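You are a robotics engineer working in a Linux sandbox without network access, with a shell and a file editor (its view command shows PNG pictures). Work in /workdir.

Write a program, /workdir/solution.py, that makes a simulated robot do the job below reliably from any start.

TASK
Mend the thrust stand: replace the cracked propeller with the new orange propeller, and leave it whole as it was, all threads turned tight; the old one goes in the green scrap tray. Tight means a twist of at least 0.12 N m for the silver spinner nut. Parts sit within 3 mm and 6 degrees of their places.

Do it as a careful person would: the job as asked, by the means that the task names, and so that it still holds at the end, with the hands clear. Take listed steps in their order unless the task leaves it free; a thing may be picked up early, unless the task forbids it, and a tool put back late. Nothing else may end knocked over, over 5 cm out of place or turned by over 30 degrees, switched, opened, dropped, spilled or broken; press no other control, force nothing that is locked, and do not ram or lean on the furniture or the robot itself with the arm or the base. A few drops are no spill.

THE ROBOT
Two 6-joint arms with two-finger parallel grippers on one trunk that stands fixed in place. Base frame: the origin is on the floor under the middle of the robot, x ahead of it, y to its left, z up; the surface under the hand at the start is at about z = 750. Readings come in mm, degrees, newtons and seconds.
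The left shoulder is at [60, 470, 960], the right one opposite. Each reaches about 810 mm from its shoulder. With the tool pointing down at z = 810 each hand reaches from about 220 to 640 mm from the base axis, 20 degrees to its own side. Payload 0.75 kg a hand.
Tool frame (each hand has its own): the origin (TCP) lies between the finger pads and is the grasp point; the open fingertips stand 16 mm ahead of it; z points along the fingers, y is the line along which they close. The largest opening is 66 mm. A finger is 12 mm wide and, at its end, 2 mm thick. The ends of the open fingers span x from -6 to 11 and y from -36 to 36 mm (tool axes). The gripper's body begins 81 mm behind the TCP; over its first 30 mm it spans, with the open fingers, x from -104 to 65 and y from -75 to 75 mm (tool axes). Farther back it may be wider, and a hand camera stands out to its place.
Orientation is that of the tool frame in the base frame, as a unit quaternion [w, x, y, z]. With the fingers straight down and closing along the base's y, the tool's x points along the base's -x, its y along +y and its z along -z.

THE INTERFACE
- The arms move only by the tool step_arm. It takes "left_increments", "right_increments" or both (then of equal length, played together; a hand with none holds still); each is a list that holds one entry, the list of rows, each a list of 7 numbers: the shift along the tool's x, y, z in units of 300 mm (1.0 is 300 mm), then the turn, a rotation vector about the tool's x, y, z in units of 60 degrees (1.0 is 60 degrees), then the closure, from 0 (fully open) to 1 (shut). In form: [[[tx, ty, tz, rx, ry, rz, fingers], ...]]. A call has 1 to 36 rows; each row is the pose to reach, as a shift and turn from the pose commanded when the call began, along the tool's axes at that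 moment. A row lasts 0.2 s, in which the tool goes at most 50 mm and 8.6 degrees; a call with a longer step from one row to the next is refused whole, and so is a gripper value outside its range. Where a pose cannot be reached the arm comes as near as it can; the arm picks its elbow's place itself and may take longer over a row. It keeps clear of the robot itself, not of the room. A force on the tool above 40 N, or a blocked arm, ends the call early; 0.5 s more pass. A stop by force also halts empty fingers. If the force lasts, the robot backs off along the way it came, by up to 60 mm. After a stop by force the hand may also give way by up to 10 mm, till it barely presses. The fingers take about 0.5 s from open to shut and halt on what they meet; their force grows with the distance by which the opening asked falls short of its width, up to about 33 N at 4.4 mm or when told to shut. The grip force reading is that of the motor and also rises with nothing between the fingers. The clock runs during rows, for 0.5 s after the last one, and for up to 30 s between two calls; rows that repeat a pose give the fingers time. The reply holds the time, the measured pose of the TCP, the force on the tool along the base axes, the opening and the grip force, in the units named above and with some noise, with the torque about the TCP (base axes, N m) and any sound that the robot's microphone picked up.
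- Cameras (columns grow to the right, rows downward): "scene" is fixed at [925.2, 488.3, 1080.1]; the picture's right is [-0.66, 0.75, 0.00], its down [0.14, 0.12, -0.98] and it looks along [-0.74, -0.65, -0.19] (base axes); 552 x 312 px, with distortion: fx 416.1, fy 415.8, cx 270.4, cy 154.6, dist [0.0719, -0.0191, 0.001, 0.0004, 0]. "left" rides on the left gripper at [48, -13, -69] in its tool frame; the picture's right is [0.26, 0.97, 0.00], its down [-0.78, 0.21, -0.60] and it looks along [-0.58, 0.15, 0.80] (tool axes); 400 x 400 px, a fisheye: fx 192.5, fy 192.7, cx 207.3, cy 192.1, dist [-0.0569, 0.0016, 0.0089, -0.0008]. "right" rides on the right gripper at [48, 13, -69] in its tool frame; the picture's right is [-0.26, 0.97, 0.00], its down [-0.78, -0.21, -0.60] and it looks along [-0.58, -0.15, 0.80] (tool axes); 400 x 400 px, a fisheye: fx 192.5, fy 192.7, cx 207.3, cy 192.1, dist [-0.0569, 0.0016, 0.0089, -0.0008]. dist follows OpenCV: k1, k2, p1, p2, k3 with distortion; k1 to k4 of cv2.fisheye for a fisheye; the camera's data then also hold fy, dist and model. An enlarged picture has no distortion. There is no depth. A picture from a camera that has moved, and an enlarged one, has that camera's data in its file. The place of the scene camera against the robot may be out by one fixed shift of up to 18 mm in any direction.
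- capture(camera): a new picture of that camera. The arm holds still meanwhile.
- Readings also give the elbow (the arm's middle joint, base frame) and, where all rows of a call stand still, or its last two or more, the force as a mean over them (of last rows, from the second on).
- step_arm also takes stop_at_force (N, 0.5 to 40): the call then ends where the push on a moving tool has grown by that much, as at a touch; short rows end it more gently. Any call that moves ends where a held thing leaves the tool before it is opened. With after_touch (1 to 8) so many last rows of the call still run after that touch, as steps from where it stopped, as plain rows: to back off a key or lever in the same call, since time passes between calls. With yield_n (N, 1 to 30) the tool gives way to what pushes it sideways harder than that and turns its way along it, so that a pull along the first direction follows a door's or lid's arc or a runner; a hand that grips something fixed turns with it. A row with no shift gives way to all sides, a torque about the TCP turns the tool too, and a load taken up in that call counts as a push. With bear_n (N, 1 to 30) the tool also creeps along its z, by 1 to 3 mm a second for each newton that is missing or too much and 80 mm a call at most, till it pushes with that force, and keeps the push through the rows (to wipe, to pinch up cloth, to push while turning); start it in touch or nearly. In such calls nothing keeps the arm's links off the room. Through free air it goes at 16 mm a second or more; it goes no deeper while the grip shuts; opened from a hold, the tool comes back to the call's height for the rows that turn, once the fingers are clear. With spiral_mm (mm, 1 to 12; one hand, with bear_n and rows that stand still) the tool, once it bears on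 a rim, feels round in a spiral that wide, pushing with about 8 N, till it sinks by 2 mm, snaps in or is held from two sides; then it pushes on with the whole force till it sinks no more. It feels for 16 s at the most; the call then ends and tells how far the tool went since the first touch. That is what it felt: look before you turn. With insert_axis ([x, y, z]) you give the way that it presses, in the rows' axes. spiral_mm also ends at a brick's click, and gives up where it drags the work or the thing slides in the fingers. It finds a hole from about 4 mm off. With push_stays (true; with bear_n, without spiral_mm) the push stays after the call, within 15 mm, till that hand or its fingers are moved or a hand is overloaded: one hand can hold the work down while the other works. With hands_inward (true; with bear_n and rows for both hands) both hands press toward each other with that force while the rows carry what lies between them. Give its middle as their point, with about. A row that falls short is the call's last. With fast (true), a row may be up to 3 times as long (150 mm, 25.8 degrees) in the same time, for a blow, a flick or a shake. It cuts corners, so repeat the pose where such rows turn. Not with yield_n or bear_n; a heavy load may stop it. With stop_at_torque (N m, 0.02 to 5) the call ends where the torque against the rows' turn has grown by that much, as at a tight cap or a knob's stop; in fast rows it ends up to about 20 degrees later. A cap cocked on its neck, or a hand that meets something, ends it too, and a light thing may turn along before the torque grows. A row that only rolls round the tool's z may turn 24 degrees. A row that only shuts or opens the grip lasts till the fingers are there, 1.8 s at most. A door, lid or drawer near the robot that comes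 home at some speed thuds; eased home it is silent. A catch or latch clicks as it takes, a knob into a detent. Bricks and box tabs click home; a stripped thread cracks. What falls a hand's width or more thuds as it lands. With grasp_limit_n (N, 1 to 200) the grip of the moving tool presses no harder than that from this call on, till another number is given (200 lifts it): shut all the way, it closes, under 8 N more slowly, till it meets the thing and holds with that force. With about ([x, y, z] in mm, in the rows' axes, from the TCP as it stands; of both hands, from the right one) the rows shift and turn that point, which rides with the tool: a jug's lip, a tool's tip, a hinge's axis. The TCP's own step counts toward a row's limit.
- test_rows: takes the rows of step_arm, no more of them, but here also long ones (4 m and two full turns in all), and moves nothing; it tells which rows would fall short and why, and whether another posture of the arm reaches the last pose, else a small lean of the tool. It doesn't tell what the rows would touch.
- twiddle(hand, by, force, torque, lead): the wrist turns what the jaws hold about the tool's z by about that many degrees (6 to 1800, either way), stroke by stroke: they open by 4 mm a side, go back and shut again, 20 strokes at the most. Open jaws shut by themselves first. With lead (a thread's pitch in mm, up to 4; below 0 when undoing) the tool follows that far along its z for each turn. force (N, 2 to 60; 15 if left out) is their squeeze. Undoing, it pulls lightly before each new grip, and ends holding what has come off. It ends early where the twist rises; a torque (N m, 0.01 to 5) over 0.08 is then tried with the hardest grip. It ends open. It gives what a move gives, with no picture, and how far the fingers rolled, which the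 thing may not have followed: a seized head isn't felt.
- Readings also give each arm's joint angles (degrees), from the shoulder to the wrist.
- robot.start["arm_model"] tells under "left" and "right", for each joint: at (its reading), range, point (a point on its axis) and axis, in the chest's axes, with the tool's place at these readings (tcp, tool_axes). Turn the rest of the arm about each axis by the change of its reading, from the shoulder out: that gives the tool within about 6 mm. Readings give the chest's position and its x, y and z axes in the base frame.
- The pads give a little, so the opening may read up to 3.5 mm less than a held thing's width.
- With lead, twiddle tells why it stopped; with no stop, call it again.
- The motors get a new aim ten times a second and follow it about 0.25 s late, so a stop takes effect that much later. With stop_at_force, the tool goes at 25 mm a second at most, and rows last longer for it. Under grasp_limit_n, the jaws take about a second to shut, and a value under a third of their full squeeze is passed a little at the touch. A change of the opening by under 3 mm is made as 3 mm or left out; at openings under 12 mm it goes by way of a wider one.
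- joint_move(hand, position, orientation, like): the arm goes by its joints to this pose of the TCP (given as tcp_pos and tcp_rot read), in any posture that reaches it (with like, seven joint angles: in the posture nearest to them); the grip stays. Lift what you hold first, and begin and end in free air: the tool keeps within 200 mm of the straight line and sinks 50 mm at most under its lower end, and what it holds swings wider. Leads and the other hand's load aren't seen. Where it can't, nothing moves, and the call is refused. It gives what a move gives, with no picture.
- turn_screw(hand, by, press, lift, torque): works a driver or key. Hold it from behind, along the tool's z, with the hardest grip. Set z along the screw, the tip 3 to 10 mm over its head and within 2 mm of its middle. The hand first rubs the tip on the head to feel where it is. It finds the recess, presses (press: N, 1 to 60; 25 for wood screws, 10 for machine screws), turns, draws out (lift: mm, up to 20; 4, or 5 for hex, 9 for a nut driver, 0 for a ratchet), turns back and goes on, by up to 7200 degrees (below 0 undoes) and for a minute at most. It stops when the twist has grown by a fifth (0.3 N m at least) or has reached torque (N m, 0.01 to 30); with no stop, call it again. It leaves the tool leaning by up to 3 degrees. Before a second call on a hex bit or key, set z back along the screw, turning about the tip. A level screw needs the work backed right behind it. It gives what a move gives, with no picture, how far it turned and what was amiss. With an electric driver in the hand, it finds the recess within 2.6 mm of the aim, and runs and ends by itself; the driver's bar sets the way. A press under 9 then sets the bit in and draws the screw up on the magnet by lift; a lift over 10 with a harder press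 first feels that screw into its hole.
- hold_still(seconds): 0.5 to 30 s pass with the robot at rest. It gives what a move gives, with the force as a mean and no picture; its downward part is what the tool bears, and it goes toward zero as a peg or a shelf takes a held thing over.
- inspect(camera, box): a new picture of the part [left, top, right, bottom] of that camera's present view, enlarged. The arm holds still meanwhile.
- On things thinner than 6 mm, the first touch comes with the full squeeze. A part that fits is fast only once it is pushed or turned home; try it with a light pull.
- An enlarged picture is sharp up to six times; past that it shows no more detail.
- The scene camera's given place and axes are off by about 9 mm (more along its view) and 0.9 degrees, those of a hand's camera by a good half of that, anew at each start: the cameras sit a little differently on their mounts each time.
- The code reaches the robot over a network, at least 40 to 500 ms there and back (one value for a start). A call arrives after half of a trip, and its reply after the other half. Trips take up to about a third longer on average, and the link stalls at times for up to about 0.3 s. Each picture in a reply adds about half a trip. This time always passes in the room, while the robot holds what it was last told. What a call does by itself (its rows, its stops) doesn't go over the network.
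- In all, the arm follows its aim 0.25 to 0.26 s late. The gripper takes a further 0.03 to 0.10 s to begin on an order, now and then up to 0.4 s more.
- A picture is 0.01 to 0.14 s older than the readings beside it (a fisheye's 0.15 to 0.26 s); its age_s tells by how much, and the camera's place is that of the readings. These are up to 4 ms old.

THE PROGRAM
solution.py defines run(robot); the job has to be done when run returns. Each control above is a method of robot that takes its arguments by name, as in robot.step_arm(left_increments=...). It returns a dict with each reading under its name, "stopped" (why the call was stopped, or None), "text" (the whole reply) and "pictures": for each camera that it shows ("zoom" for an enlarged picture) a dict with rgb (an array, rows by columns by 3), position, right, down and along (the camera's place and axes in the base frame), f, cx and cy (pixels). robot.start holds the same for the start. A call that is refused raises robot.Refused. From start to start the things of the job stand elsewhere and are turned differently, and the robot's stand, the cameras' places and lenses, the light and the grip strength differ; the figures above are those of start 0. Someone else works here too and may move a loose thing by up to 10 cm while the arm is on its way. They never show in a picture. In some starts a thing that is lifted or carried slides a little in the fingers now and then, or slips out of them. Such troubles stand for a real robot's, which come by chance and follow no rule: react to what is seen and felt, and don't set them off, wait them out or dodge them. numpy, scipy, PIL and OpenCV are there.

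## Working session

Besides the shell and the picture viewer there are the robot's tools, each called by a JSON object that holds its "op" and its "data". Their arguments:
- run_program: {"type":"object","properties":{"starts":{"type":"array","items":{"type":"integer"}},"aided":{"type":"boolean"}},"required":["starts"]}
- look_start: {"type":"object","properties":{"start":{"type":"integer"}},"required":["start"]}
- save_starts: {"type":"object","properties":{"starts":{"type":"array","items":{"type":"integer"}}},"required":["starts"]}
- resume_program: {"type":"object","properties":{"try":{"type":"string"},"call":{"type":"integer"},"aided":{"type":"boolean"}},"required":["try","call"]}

Start 0 reads:
time_s: 0.0
left_tcp_pos: [355.7, 220.5, 1041.7]
left_tcp_rot: [-0.008, 0.002, 1.0, 0.007]
left_force: [0.3, 0.3, 0.0]
left_torque: [0.0, 0.01, 0.02]
left_opening: 66.0
left_grasp_force: 0.0
left_joint angles: [40.2, 6.1, 0.0, 85.9, 0.0, 89.2, 40.0]
left_elbow: [130.3, 410.8, 1252.0]
right_tcp_pos: [335.9, -106.8, 1022.6]
right_tcp_rot: [-0.006, -0.003, 1.0, -0.009]
right_force: [-0.1, 0.0, -0.1]
right_torque: [0.04, -0.02, 0.03]
right_opening: 66.0
right_grasp_force: 0.0
right_joint angles: [52.8, 20.4, 0.0, 69.2, 0.0, 91.6, 52.5]
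right_elbow: [156.8, -341.9, 1219.8]
chest position: [-0.1, 0.1, 959.9]
chest axes: [[1.0, -0.0002, 0.0], [0.0002, 1.0, 0.0], [0.0, 0.0, 1.0]]
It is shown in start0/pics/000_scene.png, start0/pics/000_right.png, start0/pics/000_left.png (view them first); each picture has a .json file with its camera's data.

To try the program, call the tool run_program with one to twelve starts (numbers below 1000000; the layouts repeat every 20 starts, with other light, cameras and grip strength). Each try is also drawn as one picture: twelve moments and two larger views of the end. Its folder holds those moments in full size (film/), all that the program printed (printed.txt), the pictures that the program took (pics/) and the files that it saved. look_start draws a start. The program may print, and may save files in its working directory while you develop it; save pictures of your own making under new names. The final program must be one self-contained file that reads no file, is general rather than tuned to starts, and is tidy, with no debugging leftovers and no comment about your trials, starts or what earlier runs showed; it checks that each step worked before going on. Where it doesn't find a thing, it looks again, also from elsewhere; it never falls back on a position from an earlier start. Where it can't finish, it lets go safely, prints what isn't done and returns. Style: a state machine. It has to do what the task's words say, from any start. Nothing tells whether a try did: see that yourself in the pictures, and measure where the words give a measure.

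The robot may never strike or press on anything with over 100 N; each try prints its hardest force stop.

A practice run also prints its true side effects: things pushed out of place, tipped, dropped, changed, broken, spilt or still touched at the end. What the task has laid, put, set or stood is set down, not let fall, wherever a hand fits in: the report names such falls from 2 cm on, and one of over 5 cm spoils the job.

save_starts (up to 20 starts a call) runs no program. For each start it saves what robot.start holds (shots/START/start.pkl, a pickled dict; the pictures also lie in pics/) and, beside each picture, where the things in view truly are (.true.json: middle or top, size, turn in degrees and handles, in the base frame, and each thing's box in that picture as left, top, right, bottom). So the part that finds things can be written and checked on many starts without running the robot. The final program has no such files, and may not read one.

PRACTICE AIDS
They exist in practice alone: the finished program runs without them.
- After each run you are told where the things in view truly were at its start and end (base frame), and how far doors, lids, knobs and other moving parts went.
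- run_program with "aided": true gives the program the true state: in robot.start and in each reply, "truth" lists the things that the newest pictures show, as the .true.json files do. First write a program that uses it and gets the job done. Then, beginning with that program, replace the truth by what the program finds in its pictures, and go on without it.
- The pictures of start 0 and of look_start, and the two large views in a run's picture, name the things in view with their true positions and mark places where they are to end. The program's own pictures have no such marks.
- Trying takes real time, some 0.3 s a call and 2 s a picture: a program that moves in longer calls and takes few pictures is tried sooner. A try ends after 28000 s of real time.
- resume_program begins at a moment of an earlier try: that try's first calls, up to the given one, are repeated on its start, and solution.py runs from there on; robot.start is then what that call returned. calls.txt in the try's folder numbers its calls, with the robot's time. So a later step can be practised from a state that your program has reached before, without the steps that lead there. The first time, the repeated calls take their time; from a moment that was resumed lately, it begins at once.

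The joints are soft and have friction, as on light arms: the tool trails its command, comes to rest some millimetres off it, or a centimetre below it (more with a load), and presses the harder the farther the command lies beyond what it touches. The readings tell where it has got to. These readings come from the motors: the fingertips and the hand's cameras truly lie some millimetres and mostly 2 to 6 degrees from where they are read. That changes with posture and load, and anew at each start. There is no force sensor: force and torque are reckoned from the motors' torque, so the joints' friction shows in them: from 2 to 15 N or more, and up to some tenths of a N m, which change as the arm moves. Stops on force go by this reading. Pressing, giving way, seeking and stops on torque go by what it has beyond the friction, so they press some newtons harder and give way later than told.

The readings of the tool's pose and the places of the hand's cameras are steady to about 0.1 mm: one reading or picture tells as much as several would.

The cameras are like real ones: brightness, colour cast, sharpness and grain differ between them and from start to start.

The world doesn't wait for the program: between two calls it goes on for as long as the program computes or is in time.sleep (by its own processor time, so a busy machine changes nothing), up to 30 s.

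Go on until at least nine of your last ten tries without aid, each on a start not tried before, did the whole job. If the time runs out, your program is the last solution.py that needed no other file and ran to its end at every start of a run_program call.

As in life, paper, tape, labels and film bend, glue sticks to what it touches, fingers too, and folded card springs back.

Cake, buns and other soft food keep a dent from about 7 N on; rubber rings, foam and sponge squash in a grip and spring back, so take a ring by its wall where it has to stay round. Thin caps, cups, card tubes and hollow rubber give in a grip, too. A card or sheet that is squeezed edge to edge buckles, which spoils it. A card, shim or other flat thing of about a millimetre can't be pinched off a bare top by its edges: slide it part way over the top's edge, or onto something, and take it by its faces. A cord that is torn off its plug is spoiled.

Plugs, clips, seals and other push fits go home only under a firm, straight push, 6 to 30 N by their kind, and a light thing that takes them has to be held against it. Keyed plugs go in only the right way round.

```bash
cd /workdir; ls -laR . | head -50; cat start0/pics/*.json; nproc; free -g; python3 -c "import cv2, scipy, numpy; print(cv2.__version__, scipy.__version__, numpy.__version__)"
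```

```text
.:
total 16
drwxr-xr-x  4 agent agent 4096 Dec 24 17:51 .
drwxr-xr-x 22 root  root  4096 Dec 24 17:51 ..
drwxr-xr-x  2 agent agent 4096 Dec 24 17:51 pics
drwxr-xr-x  3 agent agent 4096 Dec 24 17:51 start0

./pics:
total 8
drwxr-xr-x 2 agent agent 4096 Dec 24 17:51 .
drwxr-xr-x 4 agent agent 4096 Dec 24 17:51 ..

./start0:
total 12
drwxr-xr-x 3 agent agent 4096 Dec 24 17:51 .
drwxr-xr-x 4 agent agent 4096 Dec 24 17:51 ..
drwxr-xr-x 2 agent agent 4096 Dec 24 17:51 pics

./start0/pics:
total 700
drwxr-xr-x 2 agent agent   4096 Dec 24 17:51 .
drwxr-xr-x 3 agent agent   4096 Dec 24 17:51 ..
-rw-r--r-- 1 agent agent    273 Jan  1  1970 000_left.json
-rw-r--r-- 1 agent agent 232683 Jan  1  1970 000_left.png
-rw-r--r-- 1 agent agent    274 Jan  1  1970 000_right.json
-rw-r--r-- 1 agent agent 211206 Jan  1  1970 000_right.png
-rw-r--r-- 1 agent agent    273 Jan  1  1970 000_scene.json
-rw-r--r-- 1 agent agent 246560 Jan  1  1970 000_scene.png
{"position": [309.0, 207.8, 1111.3], "right": [-0.2521, 0.9675, 0.0179], "down": [0.7844, 0.1935, 0.5892], "along": [0.5667, 0.1626, -0.8077], "f": 192.5, "cx": 207.3, "cy": 192.1, "fy": 192.7, "dist": [-0.0569, 0.0016, 0.0089, -0.0008], "model": "fisheye", "age_s": 0.198}{"position": [290.1, -93.7, 1092.2], "right": [0.252, 0.9676, -0.0185], "down": [0.7831, -0.1927, 0.5913], "along": [0.5685, -0.1634, -0.8062], "f": 192.5, "cx": 207.3, "cy": 192.1, "fy": 192.7, "dist": [-0.0569, 0.0016, 0.0089, -0.0008], "model": "fisheye", "age_s": 0.205}{"position": [925.2, 488.3, 1080.1], "right": [-0.6606, 0.7507, 0.0], "down": [0.1415, 0.1245, -0.9821], "along": [-0.7373, -0.6488, -0.1885], "f": 416.1, "cx": 270.4, "cy": 154.6, "fy": 415.8, "dist": [0.0719, -0.0191, 0.001, 0.0004, 0], "model": "radial", "age_s": 0.098}2
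               total        used        free      shared  buff/cache   available
Mem:               3           0           3           0           0           3
Swap:              0           0           0
4.12.0 1.16.1 2.3.5
```

View /workdir/start0/pics/000_scene.png

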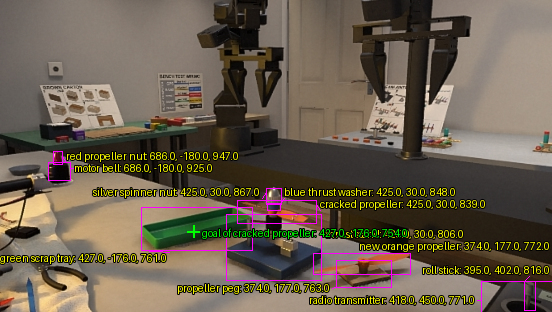

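View /workdir/start0/pics/000_right.png

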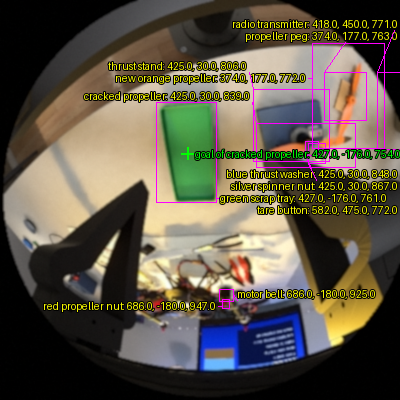

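View /workdir/start0/pics/000_left.png

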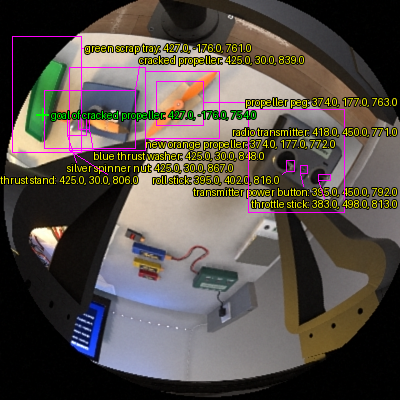

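{"op": "save_starts", "data": {"starts": [0,1,2,3,4,5,6,7,8,9,10,11,12,13,14,15,16,17,18,19]}}

```text
shots/0: start.pkl, pics/000_scene.true.json, pics/000_right.true.json, pics/000_left.true.json
shots/1: start.pkl, pics/000_scene.true.json, pics/000_right.true.json, pics/000_left.true.json
shots/2: start.pkl, pics/000_scene.true.json, pics/000_right.true.json, pics/000_left.true.json
shots/3: start.pkl, pics/000_scene.true.json, pics/000_right.true.json, pics/000_left.true.json
shots/4: start.pkl, pics/000_scene.true.json, pics/000_right.true.json, pics/000_left.true.json
shots/5: start.pkl, pics/000_scene.true.json, pics/000_right.true.json, pics/000_left.true.json
shots/6: start.pkl, pics/000_scene.true.json, pics/000_right.true.json, pics/000_left.true.json
shots/7: start.pkl, pics/000_scene.true.json, pics/000_right.true.json, pics/000_left.true.json
shots/8: start.pkl, pics/000_scene.true.json, pics/000_right.true.json, pics/000_left.true.json
shots/9: start.pkl, pics/000_scene.true.json, pics/000_right.true.json, pics/000_left.true.json
shots/10: start.pkl, pics/000_scene.true.json, pics/000_right.true.json, pics/000_left.true.json
shots/11: start.pkl, pics/000_scene.true.json, pics/000_right.true.json, pics/000_left.true.json
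shots/12: start.pkl, pics/000_scene.true.json, pics/000_right.true.json, pics/000_left.true.json
shots/13: start.pkl, pics/000_scene.true.json, pics/000_right.true.json, pics/000_left.true.json
shots/14: start.pkl, pics/000_scene.true.json, pics/000_right.true.json, pics/000_left.true.json
shots/15: start.pkl, pics/000_scene.true.json, pics/000_right.true.json, pics/000_left.true.json
shots/16: start.pkl, pics/000_scene.true.json, pics/000_right.true.json, pics/000_left.true.json
shots/17: start.pkl, pics/000_scene.true.json, pics/000_right.true.json, pics/000_left.true.json
shots/18: start.pkl, pics/000_scene.true.json, pics/000_right.true.json, pics/000_left.true.json
shots/19: start.pkl, pics/000_scene.true.json, pics/000_right.true.json, pics/000_left.true.json
```

```bash
cd /workdir; ls -R shots/0; cat shots/0/pics/000_scene.true.json; echo; python3 -c "
import pickle
s=pickle.load(open('shots/0/start.pkl','rb'))
for k,v in s.items():
    if k=='pictures':
        for c,p in v.items(): print(c,{a:(b if a!='rgb' else b.shape) for a,b in p.items()})
    else: print(k,repr(v))
"
```

```text
shots/0:
pics
start.pkl

shots/0/pics:
000_left.json
000_left.png
000_left.true.json
000_right.json
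000_right.png
000_right.true.json
000_scene.json
000_scene.png
000_scene.true.json
{"time_s": 0.0, "things": [{"name": "new orange propeller", "centre": [374.0, 177.0, 772.0], "size": [178.0, 19.0, 9.0], "yaw": -27.0, "tilt": 0, "foot_top_z": [768.0, 777.0], "box": [313, 253, 410, 274]}, {"name": "blue thrust washer", "centre": [425.0, 30.0, 848.0], "size": [22.0, 22.0, 9.0], "yaw": -90.0, "tilt": 0, "foot_top_z": [844.0, 853.0], "box": [267, 203, 280, 210]}, {"name": "silver spinner nut", "centre": [425.0, 30.0, 867.0], "size": [24.0, 24.0, 28.0], "yaw": -90.0, "tilt": 0, "foot_top_z": [853.0, 881.0], "box": [266, 188, 281, 204]}, {"name": "cracked propeller", "centre": [425.0, 30.0, 839.0], "size": [178.0, 19.0, 9.0], "yaw": -90.0, "tilt": 0, "foot_top_z": [835.0, 844.0], "box": [237, 200, 316, 223]}, {"name": "green scrap tray", "top": [427.0, -176.0, 754.0], "size": [82.0, 202.0], "yaw": -104.0}, {"name": "green scrap tray", "centre": [427.0, -176.0, 761.0], "size": [90.0, 210.0, 22.0], "yaw": -104.0, "tilt": 0, "foot_top_z": [750.0, 772.0], "box": [141, 207, 252, 250]}, {"name": "roll stick", "centre": [395.0, 402.0, 816.0], "handles": [[395.0, 402.0, 821.0]], "moves": "turns", "axis": [1.0, 0.0, 0.0], "pivot": [395.0, 402.0, 788.0], "now": -0.0, "shut_open": [-25.0, 25.0], "box": [524, 281, 535, 310]}, {"name": "propeller peg", "centre": [374.0, 177.0, 763.0], "size": [50.0, 70.0, 27.0], "yaw": -117.0, "tilt": 0, "foot_top_z": [750.0, 777.0], "box": [336, 260, 391, 287]}, {"name": "thrust stand", "centre": [425.0, 30.0, 806.0], "size": [130.0, 110.0, 111.0], "yaw": -90.0, "tilt": 0, "foot_top_z": [750.0, 861.0], "box": [226, 214, 321, 280]}, {"name": "transmitter power button", "centre": [395.0, 450.0, 792.0], "handles": [[395.0, 450.0, 794.0]], "moves": "slides",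 "axis": [0.0, 0.0, -1.0], "now": -0.0, "shut_open": [0.0, 2.0]}, {"name": "radio transmitter", "centre": [418.0, 450.0, 771.0], "size": [180.0, 215.0, 42.0], "yaw": -90.0, "tilt": 0, "foot_top_z": [750.0, 792.0], "box": [481, 281, 557, 318]}, {"name": "throttle stick", "centre": [383.0, 498.0, 813.0], "handles": [[381.0, 498.0, 818.0]], "moves": "turns", "axis": [0.0, 1.0, 0.0], "pivot": [395.0, 498.0, 788.0], "now": -25.0, "shut_open": [-25.0, 25.0]}, {"name": "red propeller nut", "centre": [686.0, -180.0, 947.0], "size": [13.0, 11.0, 18.0], "yaw": -90.0, "tilt": 0, "foot_top_z": [938.0, 956.0], "box": [53, 151, 62, 164]}, {"name": "motor bell", "centre": [686.0, -180.0, 925.0], "moves": "turns", "axis": [0.0, 0.0, 1.0], "pivot": [686.0, -180.0, 908.0], "now": 0.0, "shut_open": [0.0, 360.0], "box": [48, 162, 70, 180]}, {"name": "tare button", "centre": [582.0, 475.0, 772.0], "handles": [[582.0, 475.0, 774.0]], "moves": "slides", "axis": [0.0, 0.0, -1.0], "now": -0.0, "shut_open": [0.0, 2.0]}]}
stopped None
text 'time_s: 0.0\nleft_tcp_pos: [355.7, 220.5, 1041.7]\nleft_tcp_rot: [-0.008, 0.002, 1.0, 0.007]\nleft_force: [0.3, 0.3, 0.0]\nleft_torque: [0.0, 0.01, 0.02]\nleft_opening: 66.0\nleft_grasp_force: 0.0\nleft_joint angles: [40.2, 6.1, 0.0, 85.9, 0.0, 89.2, 40.0]\nleft_elbow: [130.3, 410.8, 1252.0]\nright_tcp_pos: [335.9, -106.8, 1022.6]\nright_tcp_rot: [-0.006, -0.003, 1.0, -0.009]\nright_force: [-0.1, 0.0, -0.1]\nright_torque: [0.04, -0.02, 0.03]\nright_opening: 66.0\nright_grasp_force: 0.0\nright_joint angles: [52.8, 20.4, 0.0, 69.2, 0.0, 91.6, 52.5]\nright_elbow: [156.8, -341.9, 1219.8]\nchest position: [-0.1, 0.1, 959.9]\nchest axes: [[1.0, -0.0002, 0.0], [0.0002, 1.0, 0.0], [0.0, 0.0, 1.0]]'
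time_s 0.0
left_tcp_pos [355.7, 220.5, 1041.7]
left_tcp_rot [-0.008, 0.002, 1.0, 0.007]
left_force [0.3, 0.3, 0.0]
left_torque [0.0, 0.01, 0.02]
left_opening 66.0
left_grasp_force 0.0
left_joint angles [40.2, 6.1, 0.0, 85.9, 0.0, 89.2, 40.0]
left_elbow [130.3, 410.8, 1252.0]
right_tcp_pos [335.9, -106.8, 1022.6]
right_tcp_rot [-0.006, -0.003, 1.0, -0.009]
right_force [-0.1, 0.0, -0.1]
right_torque [0.04, -0.02, 0.03]
right_opening 66.0
right_grasp_force 0.0
right_joint angles [52.8, 20.4, 0.0, 69.2, 0.0, 91.6, 52.5]
right_elbow [156.8, -341.9, 1219.8]
chest position [-0.1, 0.1, 959.9]
chest axes [[1.0, -0.0002, 0.0], [0.0002, 1.0, 0.0], [0.0, 0.0, 1.0]]
scene {'position': array([ 925.2,  488.3, 1080.1]), 'right': array([-0.6606,  0.7507,  0.    ]), 'down': array([ 0.1415,  0.1245, -0.9821]), 'along': array([-0.7373, -0.6488, -0.1885]), 'f': 416.1, 'cx': 270.4, 'cy': 154.6, 'fy': 415.8, 'dist': array([ 0.0719, -0.0191,  0.001 ,  0.0004,  0.    ]), 'model': 'radial', 'age_s': 0.098, 'rgb': (312, 552, 3)}
right {'position': array([ 290.1,  -93.7, 1092.2]), 'right': array([ 0.252 ,  0.9676, -0.0185]), 'down': array([ 0.7831, -0.1927,  0.5913]), 'along': array([ 0.5685, -0.1634, -0.8062]), 'f': 192.5, 'cx': 207.3, 'cy': 192.1, 'fy': 192.7, 'dist': array([-0.0569,  0.0016,  0.0089, -0.0008]), 'model': 'fisheye', 'age_s': 0.205, 'rgb': (400, 400, 3)}
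left {'position': array([ 309. ,  207.8, 1111.3]), 'right': array([-0.2521,  0.9675,  0.0179]), 'down': array([0.7844, 0.1935, 0.5892]), 'along': array([ 0.5667,  0.1626, -0.8077]), 'f': 192.5, 'cx': 207.3, 'cy': 192.1, 'fy': 192.7, 'dist': array([-0.0569,  0.0016,  0.0089, -0.0008]), 'model': 'fisheye', 'age_s': 0.198, 'rgb': (400, 400, 3)}
arm_model {'left': {'at': [40.19, 6.12, 0.0, 85.92, -0.04, 89.19, 39.96], 'range': [[-175.0, 175.0], [-104.0, 70.0], [0.0, 0.0], [2.0, 178.0], [-175.0, 175.0], [-105.0, 126.0], [-175.0, 175.0]], 'point': [[60.0, 470.0, -48.0], [60.0, 470.0, 0.0], [60.0, 470.0, 0.0], [129.7, 411.2, 291.9], [282.4, 282.2, 284.8], [358.7, 217.7, 281.3], [357.1, 219.2, 176.6]], 'axis': [[0.0, 0.0, -1.0], [0.6453, 0.764, 0.0], [0.0, 0.0, 0.0], [0.6453, 0.764, 0.0], [-0.7635, 0.6449, 0.0355], [0.6453, 0.7639, 0.0008], [0.0158, -0.0144, 0.9998]], 'slides': [False, False, False, False, False, False, False], 'tcp': [355.6, 220.6, 81.6], 'tool_axes': [[-0.9999, 0.003, 0.0151], [0.0032, 0.9999, 0.0143], [-0.015, 0.0143, -0.9998]]}, 'right': {'at': [52.79, 20.44, 0.0, 69.17, 0.03, 91.61, 52.47], 'range': [[-175.0, 175.0], [-104.0, 70.0], [0.0, 0.0], [2.0, 178.0], [-175.0, 175.0], [-105.0, 126.0], [-175.0, 175.0]], 'point': [[60.0, -470.0, -48.1], [60.0, -470.0, 0.0], [60.0, -470.0, 0.0], [157.1, -342.1, 260.3], [278.1, -182.8, 261.7], [338.5, -103.2, 262.3], [337.1, -104.9, 157.6]], 'axis': [[0.0, 0.0, 1.0], [-0.7964, 0.6047, 0.0], [0.0, 0.0, 0.0], [-0.7964, 0.6047, 0.0], [0.6047, 0.7964, 0.0068], [-0.7964, 0.6047, 0.0006], [-0.0134, -0.0166, -0.9998]], 'slides': [False, False, False, False, False, False, False], 'tcp': [335.9, -106.5, 62.6], 'tool_axes': [[-0.9999, -0.0047, 0.0126], [-0.0049, 0.9999, -0.0166], [-0.0126, -0.0166, -0.9998]]}}
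```

```bash
cd /workdir; cat > survey.py <<'E'
import json,pickle,sys
for s in range(20):
    th={}
    for c in ('scene','left','right'):
        for t in json.load(open(f'shots/{s}/pics/000_{c}.true.json'))['things']:
            if 'centre' in t: th.setdefault(t['name'],t)
    st=pickle.load(open(f'shots/{s}/start.pkl','rb'))
    print('---',s,'L',st['left_tcp_pos'],'R',st['right_tcp_pos'],'scene',st['pictures']['scene']['position'], 'chest',st['chest position'], st['arm_model']['left']['point'][1])
    for n in ['thrust stand','cracked propeller','blue thrust washer','silver spinner nut','new orange propeller','propeller peg','green scrap tray','radio transmitter']:
        t=th.get(n)
        print('   ',n,None if t is None else (t['centre'],t['size'],t['yaw'],t['foot_top_z']))
    print('    others',[n for n in th if n not in ['thrust stand','cracked propeller','blue thrust washer','silver spinner nut','new orange propeller','propeller peg','green scrap tray','radio transmitter']])
E
python3 survey.py
```

```text
--- 0 L [355.7, 220.5, 1041.7] R [335.9, -106.8, 1022.6] scene [ 925.2  488.3 1080.1] chest [-0.1, 0.1, 959.9] [60.0, 470.0, 0.0]
    thrust stand ([425.0, 30.0, 806.0], [130.0, 110.0, 111.0], -90.0, [750.0, 861.0])
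    cracked propeller ([425.0, 30.0, 839.0], [178.0, 19.0, 9.0], -90.0, [835.0, 844.0])
    blue thrust washer ([425.0, 30.0, 848.0], [22.0, 22.0, 9.0], -90.0, [844.0, 853.0])
    silver spinner nut ([425.0, 30.0, 867.0], [24.0, 24.0, 28.0], -90.0, [853.0, 881.0])
    new orange propeller ([374.0, 177.0, 772.0], [178.0, 19.0, 9.0], -27.0, [768.0, 777.0])
    propeller peg ([374.0, 177.0, 763.0], [50.0, 70.0, 27.0], -117.0, [750.0, 777.0])
    green scrap tray ([427.0, -176.0, 761.0], [90.0, 210.0, 22.0], -104.0, [750.0, 772.0])
    radio transmitter ([418.0, 450.0, 771.0], [180.0, 215.0, 42.0], -90.0, [750.0, 792.0])
    others ['roll stick', 'transmitter power button', 'throttle stick', 'red propeller nut', 'motor bell', 'tare button']
--- 1 L [319.4, 153.7, 1061.7] R [335.0, -109.0, 996.5] scene [ 762.4 -986.5 1339.3] chest [-0.1, 0.1, 959.9] [60.0, 470.0, 0.0]
    thrust stand ([325.0, 30.0, 806.0], [130.0, 110.0, 111.0], -90.0, [750.0, 861.0])
    cracked propeller ([325.0, 30.0, 839.0], [178.0, 19.0, 9.0], -90.0, [835.0, 844.0])
    blue thrust washer ([325.0, 30.0, 848.0], [22.0, 22.0, 9.0], -90.0, [844.0, 853.0])
    silver spinner nut ([325.0, 30.0, 867.0], [24.0, 24.0, 28.0], -90.0, [853.0, 881.0])
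    new orange propeller ([290.0, 220.0, 772.0], [178.0, 19.0, 9.0], -30.0, [768.0, 777.0])
    propeller peg ([290.0, 220.0, 763.0], [50.0, 70.0, 27.0], -120.0, [750.0, 777.0])
    green scrap tray ([402.0, -195.0, 761.0], [90.0, 210.0, 22.0], -103.0, [750.0, 772.0])
    radio transmitter ([317.0, 450.0, 771.0], [180.0, 215.0, 42.0], -90.0, [750.0, 792.0])
    others ['red propeller nut', 'motor bell', 'roll stick', 'long-nose pliers', 'pliers handle', 'blue spudger', 'transmitter power button']
--- 2 L [323.2, 143.9, 1062.6] R [353.5, -224.3, 1061.3] scene [ 833.7  483.9 1131.6] chest [-0.2, 0.1, 960.1] [60.0, 470.0, 0.0]
    thrust stand ([325.0, -20.0, 806.0], [130.0, 110.0, 111.0], -90.0, [750.0, 861.0])
    cracked propeller ([325.0, -20.0, 839.0], [178.0, 19.0, 9.0], -90.0, [835.0, 844.0])
    blue thrust washer ([325.0, -20.0, 848.0], [22.0, 22.0, 9.0], -90.0, [844.0, 853.0])
    silver spinner nut ([325.0, -20.0, 867.0], [24.0, 24.0, 28.0], -90.0, [853.0, 881.0])
    new orange propeller ([357.0, 156.0, 772.0], [178.0, 19.0, 9.0], 25.0, [768.0, 777.0])
    propeller peg ([357.0, 156.0, 763.0], [50.0, 70.0, 27.0], -65.0, [750.0, 777.0])
    green scrap tray ([363.0, -198.0, 761.0], [90.0, 210.0, 22.0], -117.0, [750.0, 772.0])
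    radio transmitter ([318.0, 400.0, 771.0], [180.0, 215.0, 42.0], -90.0, [750.0, 792.0])
    others ['red propeller nut', 'motor bell', 'roll stick', 'transmitter power button', 'long-nose pliers', 'throttle stick', 'pliers handle']
--- 3 L [262.4, 124.2, 1081.8] R [327.2, -131.5, 997.1] scene [ 750.9 -891.8 1392.6] chest [0.1, 0.1, 960.0] [60.0, 470.0, 0.0]
    thrust stand ([325.0, 30.0, 806.0], [130.0, 110.0, 111.0], -90.0, [750.0, 861.0])
    cracked propeller ([325.0, 30.0, 839.0], [178.0, 19.0, 9.0], -90.0, [835.0, 844.0])
    blue thrust washer ([325.0, 30.0, 848.0], [22.0, 22.0, 9.0], -90.0, [844.0, 853.0])
    silver spinner nut ([325.0, 30.0, 867.0], [24.0, 24.0, 28.0], -90.0, [853.0, 881.0])
    new orange propeller ([422.0, 169.0, 772.0], [178.0, 19.0, 9.0], 10.0, [768.0, 777.0])
    propeller peg ([422.0, 169.0, 763.0], [50.0, 70.0, 27.0], -80.0, [750.0, 777.0])
    green scrap tray ([368.0, -148.0, 761.0], [90.0, 210.0, 22.0], -88.0, [750.0, 772.0])
    radio transmitter None
    others ['red propeller nut', 'motor bell', 'long-nose pliers', 'pliers handle', 'roll stick', 'blue spudger', 'transmitter power button', 'black battery lead']
--- 4 L [314.7, 160.9, 1051.2] R [335.5, -107.1, 996.4] scene [1028.2  311.  1253.9] chest [0.0, -0.1, 960.0] [60.0, 470.0, 0.0]
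    thrust stand ([425.0, 30.0, 806.0], [130.0, 110.0, 111.0], -90.0, [750.0, 861.0])
    cracked propeller ([425.0, 30.0, 839.0], [178.0, 19.0, 9.0], -90.0, [835.0, 844.0])
    blue thrust washer ([425.0, 30.0, 848.0], [22.0, 22.0, 9.0], -90.0, [844.0, 853.0])
    silver spinner nut ([425.0, 30.0, 867.0], [24.0, 24.0, 28.0], -90.0, [853.0, 881.0])
    new orange propeller ([322.0, 193.0, 772.0], [178.0, 19.0, 9.0], 8.0, [768.0, 777.0])
    propeller peg ([322.0, 193.0, 763.0], [50.0, 70.0, 27.0], -82.0, [750.0, 777.0])
    green scrap tray ([509.0, -139.0, 761.0], [90.0, 210.0, 22.0], -90.0, [750.0, 772.0])
    radio transmitter ([418.0, 450.0, 771.0], [180.0, 215.0, 42.0], -90.0, [750.0, 792.0])
    others ['roll stick', 'red propeller nut', 'motor bell', 'transmitter power button', 'throttle stick', 'long-nose pliers', 'pliers handle']
--- 5 L [341.3, 92.7, 1033.4] R [328.7, -128.2, 997.6] scene [1032.5 -205.2 1108.3] chest [-0.1, -0.1, 960.1] [60.0, 470.0, 0.0]
    thrust stand ([375.0, -20.0, 806.0], [130.0, 110.0, 111.0], -90.0, [750.0, 861.0])
    cracked propeller ([375.0, -20.0, 839.0], [178.0, 19.0, 9.0], -90.0, [835.0, 844.0])
    blue thrust washer ([375.0, -20.0, 848.0], [22.0, 22.0, 9.0], -90.0, [844.0, 853.0])
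    silver spinner nut ([375.0, -20.0, 867.0], [24.0, 24.0, 28.0], -90.0, [853.0, 881.0])
    new orange propeller ([421.0, 149.0, 772.0], [178.0, 19.0, 9.0], -7.0, [768.0, 777.0])
    propeller peg ([421.0, 149.0, 763.0], [50.0, 70.0, 27.0], -97.0, [750.0, 777.0])
    green scrap tray ([373.0, -212.0, 761.0], [90.0, 210.0, 22.0], -93.0, [750.0, 772.0])
    radio transmitter ([368.0, 400.0, 771.0], [180.0, 215.0, 42.0], -90.0, [750.0, 792.0])
    others ['red propeller nut', 'motor bell', 'roll stick', 'transmitter power button', 'long-nose pliers', 'throttle stick', 'pliers handle']
--- 6 L [374.4, 248.1, 1036.3] R [348.2, -48.6, 1017.6] scene [ 914.3 -397.1 1142.9] chest [-0.2, -0.1, 959.9] [60.0, 470.0, 0.0]
    thrust stand ([325.0, 80.0, 806.0], [130.0, 110.0, 111.0], -90.0, [750.0, 861.0])
    cracked propeller ([325.0, 80.0, 839.0], [178.0, 19.0, 9.0], -90.0, [835.0, 844.0])
    blue thrust washer ([325.0, 80.0, 848.0], [22.0, 22.0, 9.0], -90.0, [844.0, 853.0])
    silver spinner nut ([325.0, 80.0, 867.0], [24.0, 24.0, 28.0], -90.0, [853.0, 881.0])
    new orange propeller ([380.0, 261.0, 772.0], [178.0, 19.0, 9.0], -14.0, [768.0, 777.0])
    propeller peg ([380.0, 261.0, 763.0], [50.0, 70.0, 27.0], -104.0, [750.0, 777.0])
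    green scrap tray ([341.0, -158.0, 761.0], [90.0, 210.0, 22.0], -66.0, [750.0, 772.0])
    radio transmitter ([318.0, 500.0, 771.0], [180.0, 215.0, 42.0], -90.0, [750.0, 792.0])
    others ['red propeller nut', 'motor bell', 'roll stick', 'transmitter power button', 'long-nose pliers', 'pliers handle', 'throttle stick']
--- 7 L [328.2, 130.8, 997.1] R [333.4, -114.6, 996.4] scene [1014.4   91.5 1087.6] chest [-0.0, 0.1, 960.1] [60.0, 470.0, 0.0]
    thrust stand ([325.0, 30.0, 806.0], [130.0, 110.0, 111.0], -90.0, [750.0, 861.0])
    cracked propeller ([325.0, 30.0, 839.0], [178.0, 19.0, 9.0], -90.0, [835.0, 844.0])
    blue thrust washer ([325.0, 30.0, 848.0], [22.0, 22.0, 9.0], -90.0, [844.0, 853.0])
    silver spinner nut ([325.0, 30.0, 867.0], [24.0, 24.0, 28.0], -90.0, [853.0, 881.0])
    new orange propeller ([327.0, 176.0, 772.0], [178.0, 19.0, 9.0], 24.0, [768.0, 777.0])
    propeller peg ([327.0, 176.0, 763.0], [50.0, 70.0, 27.0], -66.0, [750.0, 777.0])
    green scrap tray ([346.0, -190.0, 761.0], [90.0, 210.0, 22.0], -89.0, [750.0, 772.0])
    radio transmitter ([317.0, 450.0, 771.0], [180.0, 215.0, 42.0], -90.0, [750.0, 792.0])
    others ['red propeller nut', 'motor bell', 'roll stick', 'long-nose pliers', 'pliers handle', 'transmitter power button', 'blue spudger']
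--- 8 L [275.3, 90.7, 1066.8] R [356.3, -218.7, 1028.3] scene [ 977.2  760.3 1301.8] chest [-0.2, -0.0, 959.9] [60.0, 470.0, 0.0]
    thrust stand ([325.0, -20.0, 806.0], [130.0, 110.0, 111.0], -90.0, [750.0, 861.0])
    cracked propeller ([325.0, -20.0, 839.0], [178.0, 19.0, 9.0], -90.0, [835.0, 844.0])
    blue thrust washer ([325.0, -20.0, 848.0], [22.0, 22.0, 9.0], -90.0, [844.0, 853.0])
    silver spinner nut ([325.0, -20.0, 867.0], [24.0, 24.0, 28.0], -90.0, [853.0, 881.0])
    new orange propeller ([414.0, 138.0, 772.0], [178.0, 19.0, 9.0], -10.0, [768.0, 777.0])
    propeller peg ([414.0, 138.0, 763.0], [50.0, 70.0, 27.0], -100.0, [750.0, 777.0])
    green scrap tray ([384.0, -242.0, 761.0], [90.0, 210.0, 22.0], -106.0, [750.0, 772.0])
    radio transmitter None
    others ['red propeller nut', 'motor bell', 'long-nose pliers', 'roll stick', 'pliers handle', 'blue spudger', 'transmitter power button', 'black battery lead']
--- 9 L [342.0, 88.6, 996.5] R [325.7, -135.4, 997.7] scene [ 817.5 -625.1 1222.5] chest [-0.2, -0.1, 960.2] [60.0, 470.0, 0.0]
    thrust stand ([375.0, -20.0, 806.0], [130.0, 110.0, 111.0], -90.0, [750.0, 861.0])
    cracked propeller ([375.0, -20.0, 839.0], [178.0, 19.0, 9.0], -90.0, [835.0, 844.0])
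    blue thrust washer ([375.0, -20.0, 848.0], [22.0, 22.0, 9.0], -90.0, [844.0, 853.0])
    silver spinner nut ([375.0, -20.0, 867.0], [24.0, 24.0, 28.0], -90.0, [853.0, 881.0])
    new orange propeller ([389.0, 109.0, 772.0], [178.0, 19.0, 9.0], 17.0, [768.0, 777.0])
    propeller peg ([389.0, 109.0, 763.0], [50.0, 70.0, 27.0], -73.0, [750.0, 777.0])
    green scrap tray ([454.0, -200.0, 761.0], [90.0, 210.0, 22.0], -114.0, [750.0, 772.0])
    radio transmitter ([368.0, 400.0, 771.0], [180.0, 215.0, 42.0], -90.0, [750.0, 792.0])
    others ['roll stick', 'red propeller nut', 'motor bell', 'transmitter power button', 'throttle stick', 'long-nose pliers', 'pliers handle']
--- 10 L [401.4, 270.3, 1020.3] R [346.8, -58.9, 996.0] scene [ 715.8 -540.3 1192.1] chest [0.0, -0.2, 959.9] [60.0, 470.0, 0.0]
    thrust stand ([325.0, 80.0, 806.0], [130.0, 110.0, 111.0], -90.0, [750.0, 861.0])
    cracked propeller ([325.0, 80.0, 839.0], [178.0, 19.0, 9.0], -90.0, [835.0, 844.0])
    blue thrust washer ([325.0, 80.0, 848.0], [22.0, 22.0, 9.0], -90.0, [844.0, 853.0])
    silver spinner nut ([325.0, 80.0, 867.0], [24.0, 24.0, 28.0], -90.0, [853.0, 881.0])
    new orange propeller ([404.0, 230.0, 772.0], [178.0, 19.0, 9.0], 19.0, [768.0, 777.0])
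    propeller peg ([404.0, 230.0, 763.0], [50.0, 70.0, 27.0], -71.0, [750.0, 777.0])
    green scrap tray ([323.0, -115.0, 761.0], [90.0, 210.0, 22.0], -60.0, [750.0, 772.0])
    radio transmitter ([318.0, 500.0, 771.0], [180.0, 215.0, 42.0], -90.0, [750.0, 792.0])
    others ['red propeller nut', 'motor bell', 'roll stick', 'transmitter power button', 'long-nose pliers', 'tare button', 'pliers handle']
--- 11 L [332.6, 121.2, 1051.4] R [351.1, -226.3, 1071.5] scene [ 855.2 -521.8 1262.8] chest [0.0, 0.1, 960.0] [60.0, 470.0, 0.0]
    thrust stand ([375.0, -20.0, 806.0], [130.0, 110.0, 111.0], -90.0, [750.0, 861.0])
    cracked propeller ([375.0, -20.0, 839.0], [178.0, 19.0, 9.0], -90.0, [835.0, 844.0])
    blue thrust washer ([375.0, -20.0, 848.0], [22.0, 22.0, 9.0], -90.0, [844.0, 853.0])
    silver spinner nut ([375.0, -20.0, 867.0], [24.0, 24.0, 28.0], -90.0, [853.0, 881.0])
    new orange propeller ([321.0, 109.0, 772.0], [178.0, 19.0, 9.0], 5.0, [768.0, 777.0])
    propeller peg ([321.0, 109.0, 763.0], [50.0, 70.0, 27.0], -85.0, [750.0, 777.0])
    green scrap tray ([439.0, -200.0, 761.0], [90.0, 210.0, 22.0], -97.0, [750.0, 772.0])
    radio transmitter ([368.0, 400.0, 771.0], [180.0, 215.0, 42.0], -90.0, [750.0, 792.0])
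    others ['red propeller nut', 'motor bell', 'roll stick', 'transmitter power button', 'throttle stick', 'long-nose pliers', 'arming switch']
--- 12 L [337.7, 104.6, 996.8] R [439.2, -291.4, 1019.7] scene [  96.7 -753.8 1128.6] chest [0.1, 0.0, 960.0] [60.0, 470.0, 0.0]
    thrust stand ([425.0, -70.0, 806.0], [130.0, 110.0, 111.0], -90.0, [750.0, 861.0])
    cracked propeller ([425.0, -70.0, 839.0], [178.0, 19.0, 9.0], -90.0, [835.0, 844.0])
    blue thrust washer ([425.0, -70.0, 848.0], [22.0, 22.0, 9.0], -90.0, [844.0, 853.0])
    silver spinner nut ([425.0, -70.0, 867.0], [24.0, 24.0, 28.0], -90.0, [853.0, 881.0])
    new orange propeller ([379.0, 113.0, 772.0], [178.0, 19.0, 9.0], -13.0, [768.0, 777.0])
    propeller peg ([379.0, 113.0, 763.0], [50.0, 70.0, 27.0], -103.0, [750.0, 777.0])
    green scrap tray ([384.0, -209.0, 761.0], [90.0, 210.0, 22.0], -90.0, [750.0, 772.0])
    radio transmitter ([418.0, 350.0, 771.0], [180.0, 215.0, 42.0], -90.0, [750.0, 792.0])
    others ['red propeller nut', 'motor bell', 'roll stick', 'transmitter power button', 'throttle stick', 'long-nose pliers', 'pliers handle']
--- 13 L [326.3, 262.3, 1087.0] R [348.8, -49.2, 995.8] scene [ 950.8  549.4 1260. ] chest [0.1, 0.0, 959.9] [60.0, 470.0, 0.0]
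    thrust stand ([425.0, 130.0, 806.0], [130.0, 110.0, 111.0], -90.0, [750.0, 861.0])
    cracked propeller ([425.0, 130.0, 839.0], [178.0, 19.0, 9.0], -90.0, [835.0, 844.0])
    blue thrust washer ([425.0, 130.0, 848.0], [22.0, 22.0, 9.0], -90.0, [844.0, 853.0])
    silver spinner nut ([425.0, 130.0, 867.0], [24.0, 24.0, 28.0], -90.0, [853.0, 881.0])
    new orange propeller ([494.0, 318.0, 772.0], [178.0, 19.0, 9.0], 20.0, [768.0, 777.0])
    propeller peg ([494.0, 318.0, 763.0], [50.0, 70.0, 27.0], -70.0, [750.0, 777.0])
    green scrap tray ([472.0, -34.0, 761.0], [90.0, 210.0, 22.0], -102.0, [750.0, 772.0])
    radio transmitter ([417.0, 550.0, 771.0], [180.0, 215.0, 42.0], -90.0, [750.0, 792.0])
    others ['red propeller nut', 'motor bell', 'roll stick', 'long-nose pliers', 'transmitter power button', 'pliers handle', 'throttle stick']
--- 14 L [319.3, 152.4, 1055.9] R [325.6, -136.9, 997.9] scene [ 933.7  189.9 1196.6] chest [0.1, 0.0, 959.9] [60.0, 470.0, 0.0]
    thrust stand ([325.0, 30.0, 806.0], [130.0, 110.0, 111.0], -90.0, [750.0, 861.0])
    cracked propeller ([325.0, 30.0, 839.0], [178.0, 19.0, 9.0], -90.0, [835.0, 844.0])
    blue thrust washer ([325.0, 30.0, 848.0], [22.0, 22.0, 9.0], -90.0, [844.0, 853.0])
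    silver spinner nut ([325.0, 30.0, 867.0], [24.0, 24.0, 28.0], -90.0, [853.0, 881.0])
    new orange propeller ([313.0, 168.0, 772.0], [178.0, 19.0, 9.0], -33.0, [768.0, 777.0])
    propeller peg ([313.0, 168.0, 763.0], [50.0, 70.0, 27.0], -123.0, [750.0, 777.0])
    green scrap tray ([310.0, -142.0, 761.0], [90.0, 210.0, 22.0], -80.0, [750.0, 772.0])
    radio transmitter ([318.0, 450.0, 771.0], [180.0, 215.0, 42.0], -90.0, [750.0, 792.0])
    others ['red propeller nut', 'motor bell', 'roll stick', 'long-nose pliers', 'pliers handle', 'transmitter power button', 'blue spudger']
--- 15 L [324.1, 328.6, 1050.4] R [348.3, -44.4, 995.6] scene [-340.8  502.8 1269.5] chest [-0.0, -0.0, 959.9] [60.0, 470.0, 0.0]
    thrust stand ([375.0, 130.0, 806.0], [130.0, 110.0, 111.0], -90.0, [750.0, 861.0])
    cracked propeller ([375.0, 130.0, 839.0], [178.0, 19.0, 9.0], -90.0, [835.0, 844.0])
    blue thrust washer ([375.0, 130.0, 848.0], [22.0, 22.0, 9.0], -90.0, [844.0, 853.0])
    silver spinner nut ([375.0, 130.0, 867.0], [24.0, 24.0, 28.0], -90.0, [853.0, 881.0])
    new orange propeller ([294.0, 290.0, 772.0], [178.0, 19.0, 9.0], 39.0, [768.0, 777.0])
    propeller peg ([294.0, 290.0, 763.0], [50.0, 70.0, 27.0], -51.0, [750.0, 777.0])
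    green scrap tray ([421.0, -65.0, 761.0], [90.0, 210.0, 22.0], -57.0, [750.0, 772.0])
    radio transmitter ([368.0, 550.0, 771.0], [180.0, 215.0, 42.0], -90.0, [750.0, 792.0])
    others ['roll stick', 'red propeller nut', 'motor bell', 'transmitter power button', 'throttle stick', 'long-nose pliers', 'arming switch']
--- 16 L [348.2, 56.5, 995.5] R [303.4, -181.7, 1079.4] scene [1059.7   20.4 1170. ] chest [-0.0, 0.0, 960.0] [60.0, 470.0, 0.0]
    thrust stand ([375.0, -70.0, 806.0], [130.0, 110.0, 111.0], -90.0, [750.0, 861.0])
    cracked propeller ([375.0, -70.0, 839.0], [178.0, 19.0, 9.0], -90.0, [835.0, 844.0])
    blue thrust washer ([375.0, -70.0, 848.0], [22.0, 22.0, 9.0], -90.0, [844.0, 853.0])
    silver spinner nut ([375.0, -70.0, 867.0], [24.0, 24.0, 28.0], -90.0, [853.0, 881.0])
    new orange propeller ([408.0, 94.0, 772.0], [178.0, 19.0, 9.0], -11.0, [768.0, 777.0])
    propeller peg ([408.0, 94.0, 763.0], [50.0, 70.0, 27.0], -101.0, [750.0, 777.0])
    green scrap tray ([391.0, -278.0, 761.0], [90.0, 210.0, 22.0], -115.0, [750.0, 772.0])
    radio transmitter ([368.0, 350.0, 771.0], [180.0, 215.0, 42.0], -90.0, [750.0, 792.0])
    others ['roll stick', 'transmitter power button', 'red propeller nut', 'motor bell', 'throttle stick', 'arming switch', 'voltage checker']
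--- 17 L [335.6, 249.1, 1030.1] R [334.2, -112.2, 996.8] scene [ 965.9  488.6 1085.4] chest [0.1, -0.0, 960.1] [60.0, 470.0, 0.0]
    thrust stand ([375.0, 80.0, 806.0], [130.0, 110.0, 111.0], -90.0, [750.0, 861.0])
    cracked propeller ([375.0, 80.0, 839.0], [178.0, 19.0, 9.0], -90.0, [835.0, 844.0])
    blue thrust washer ([375.0, 80.0, 848.0], [22.0, 22.0, 9.0], -90.0, [844.0, 853.0])
    silver spinner nut ([375.0, 80.0, 867.0], [24.0, 24.0, 28.0], -90.0, [853.0, 881.0])
    new orange propeller ([459.0, 231.0, 772.0], [178.0, 19.0, 9.0], 4.0, [768.0, 777.0])
    propeller peg ([459.0, 231.0, 763.0], [50.0, 70.0, 27.0], -86.0, [750.0, 777.0])
    green scrap tray ([449.0, -116.0, 761.0], [90.0, 210.0, 22.0], -116.0, [750.0, 772.0])
    radio transmitter ([367.0, 500.0, 771.0], [180.0, 215.0, 42.0], -90.0, [750.0, 792.0])
    others ['roll stick', 'red propeller nut', 'motor bell', 'transmitter power button', 'throttle stick', 'arming switch', 'long-nose pliers']
--- 18 L [295.9, 195.2, 1115.2] R [346.3, -64.2, 995.4] scene [ 994.2  503.1 1075.3] chest [0.1, 0.2, 959.9] [60.0, 470.0, 0.0]
    thrust stand ([375.0, 80.0, 806.0], [130.0, 110.0, 111.0], -90.0, [750.0, 861.0])
    cracked propeller ([375.0, 80.0, 839.0], [178.0, 19.0, 9.0], -90.0, [835.0, 844.0])
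    blue thrust washer ([375.0, 80.0, 848.0], [22.0, 22.0, 9.0], -90.0, [844.0, 853.0])
    silver spinner nut ([375.0, 80.0, 867.0], [24.0, 24.0, 28.0], -90.0, [853.0, 881.0])
    new orange propeller ([351.0, 261.0, 772.0], [178.0, 19.0, 9.0], 26.0, [768.0, 777.0])
    propeller peg ([351.0, 261.0, 763.0], [50.0, 70.0, 27.0], -64.0, [750.0, 777.0])
    green scrap tray ([448.0, -108.0, 761.0], [90.0, 210.0, 22.0], -68.0, [750.0, 772.0])
    radio transmitter None
    others ['red propeller nut', 'motor bell', 'long-nose pliers', 'roll stick', 'pliers handle', 'blue spudger']
--- 19 L [359.1, 214.4, 1032.9] R [326.9, -134.0, 997.7] scene [ 983.4 -185.4 1208.5] chest [0.0, -0.0, 960.1] [60.0, 470.0, 0.0]
    thrust stand ([325.0, 30.0, 806.0], [130.0, 110.0, 111.0], -90.0, [750.0, 861.0])
    cracked propeller ([325.0, 30.0, 839.0], [178.0, 19.0, 9.0], -90.0, [835.0, 844.0])
    blue thrust washer ([325.0, 30.0, 848.0], [22.0, 22.0, 9.0], -90.0, [844.0, 853.0])
    silver spinner nut ([325.0, 30.0, 867.0], [24.0, 24.0, 28.0], -90.0, [853.0, 881.0])
    new orange propeller ([391.0, 176.0, 772.0], [178.0, 19.0, 9.0], 9.0, [768.0, 777.0])
    propeller peg ([391.0, 176.0, 763.0], [50.0, 70.0, 27.0], -81.0, [750.0, 777.0])
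    green scrap tray ([371.0, -163.0, 761.0], [90.0, 210.0, 22.0], -82.0, [750.0, 772.0])
    radio transmitter ([318.0, 450.0, 771.0], [180.0, 215.0, 42.0], -90.0, [750.0, 792.0])
    others ['red propeller nut', 'motor bell', 'roll stick', 'transmitter power button', 'throttle stick', 'long-nose pliers', 'arming switch']
```

```bash
cd /workdir; mkdir -p tmp; python3 -c "
from PIL import Image
W=Image.new('RGB',(552*4,312*5))
for s in range(20):
    W.paste(Image.open(f'shots/{s}/pics/000_scene.png'),((s%4)*552,(s//4)*312))
W.save('tmp/scenes.png')
"
```

```text
(no output)
```

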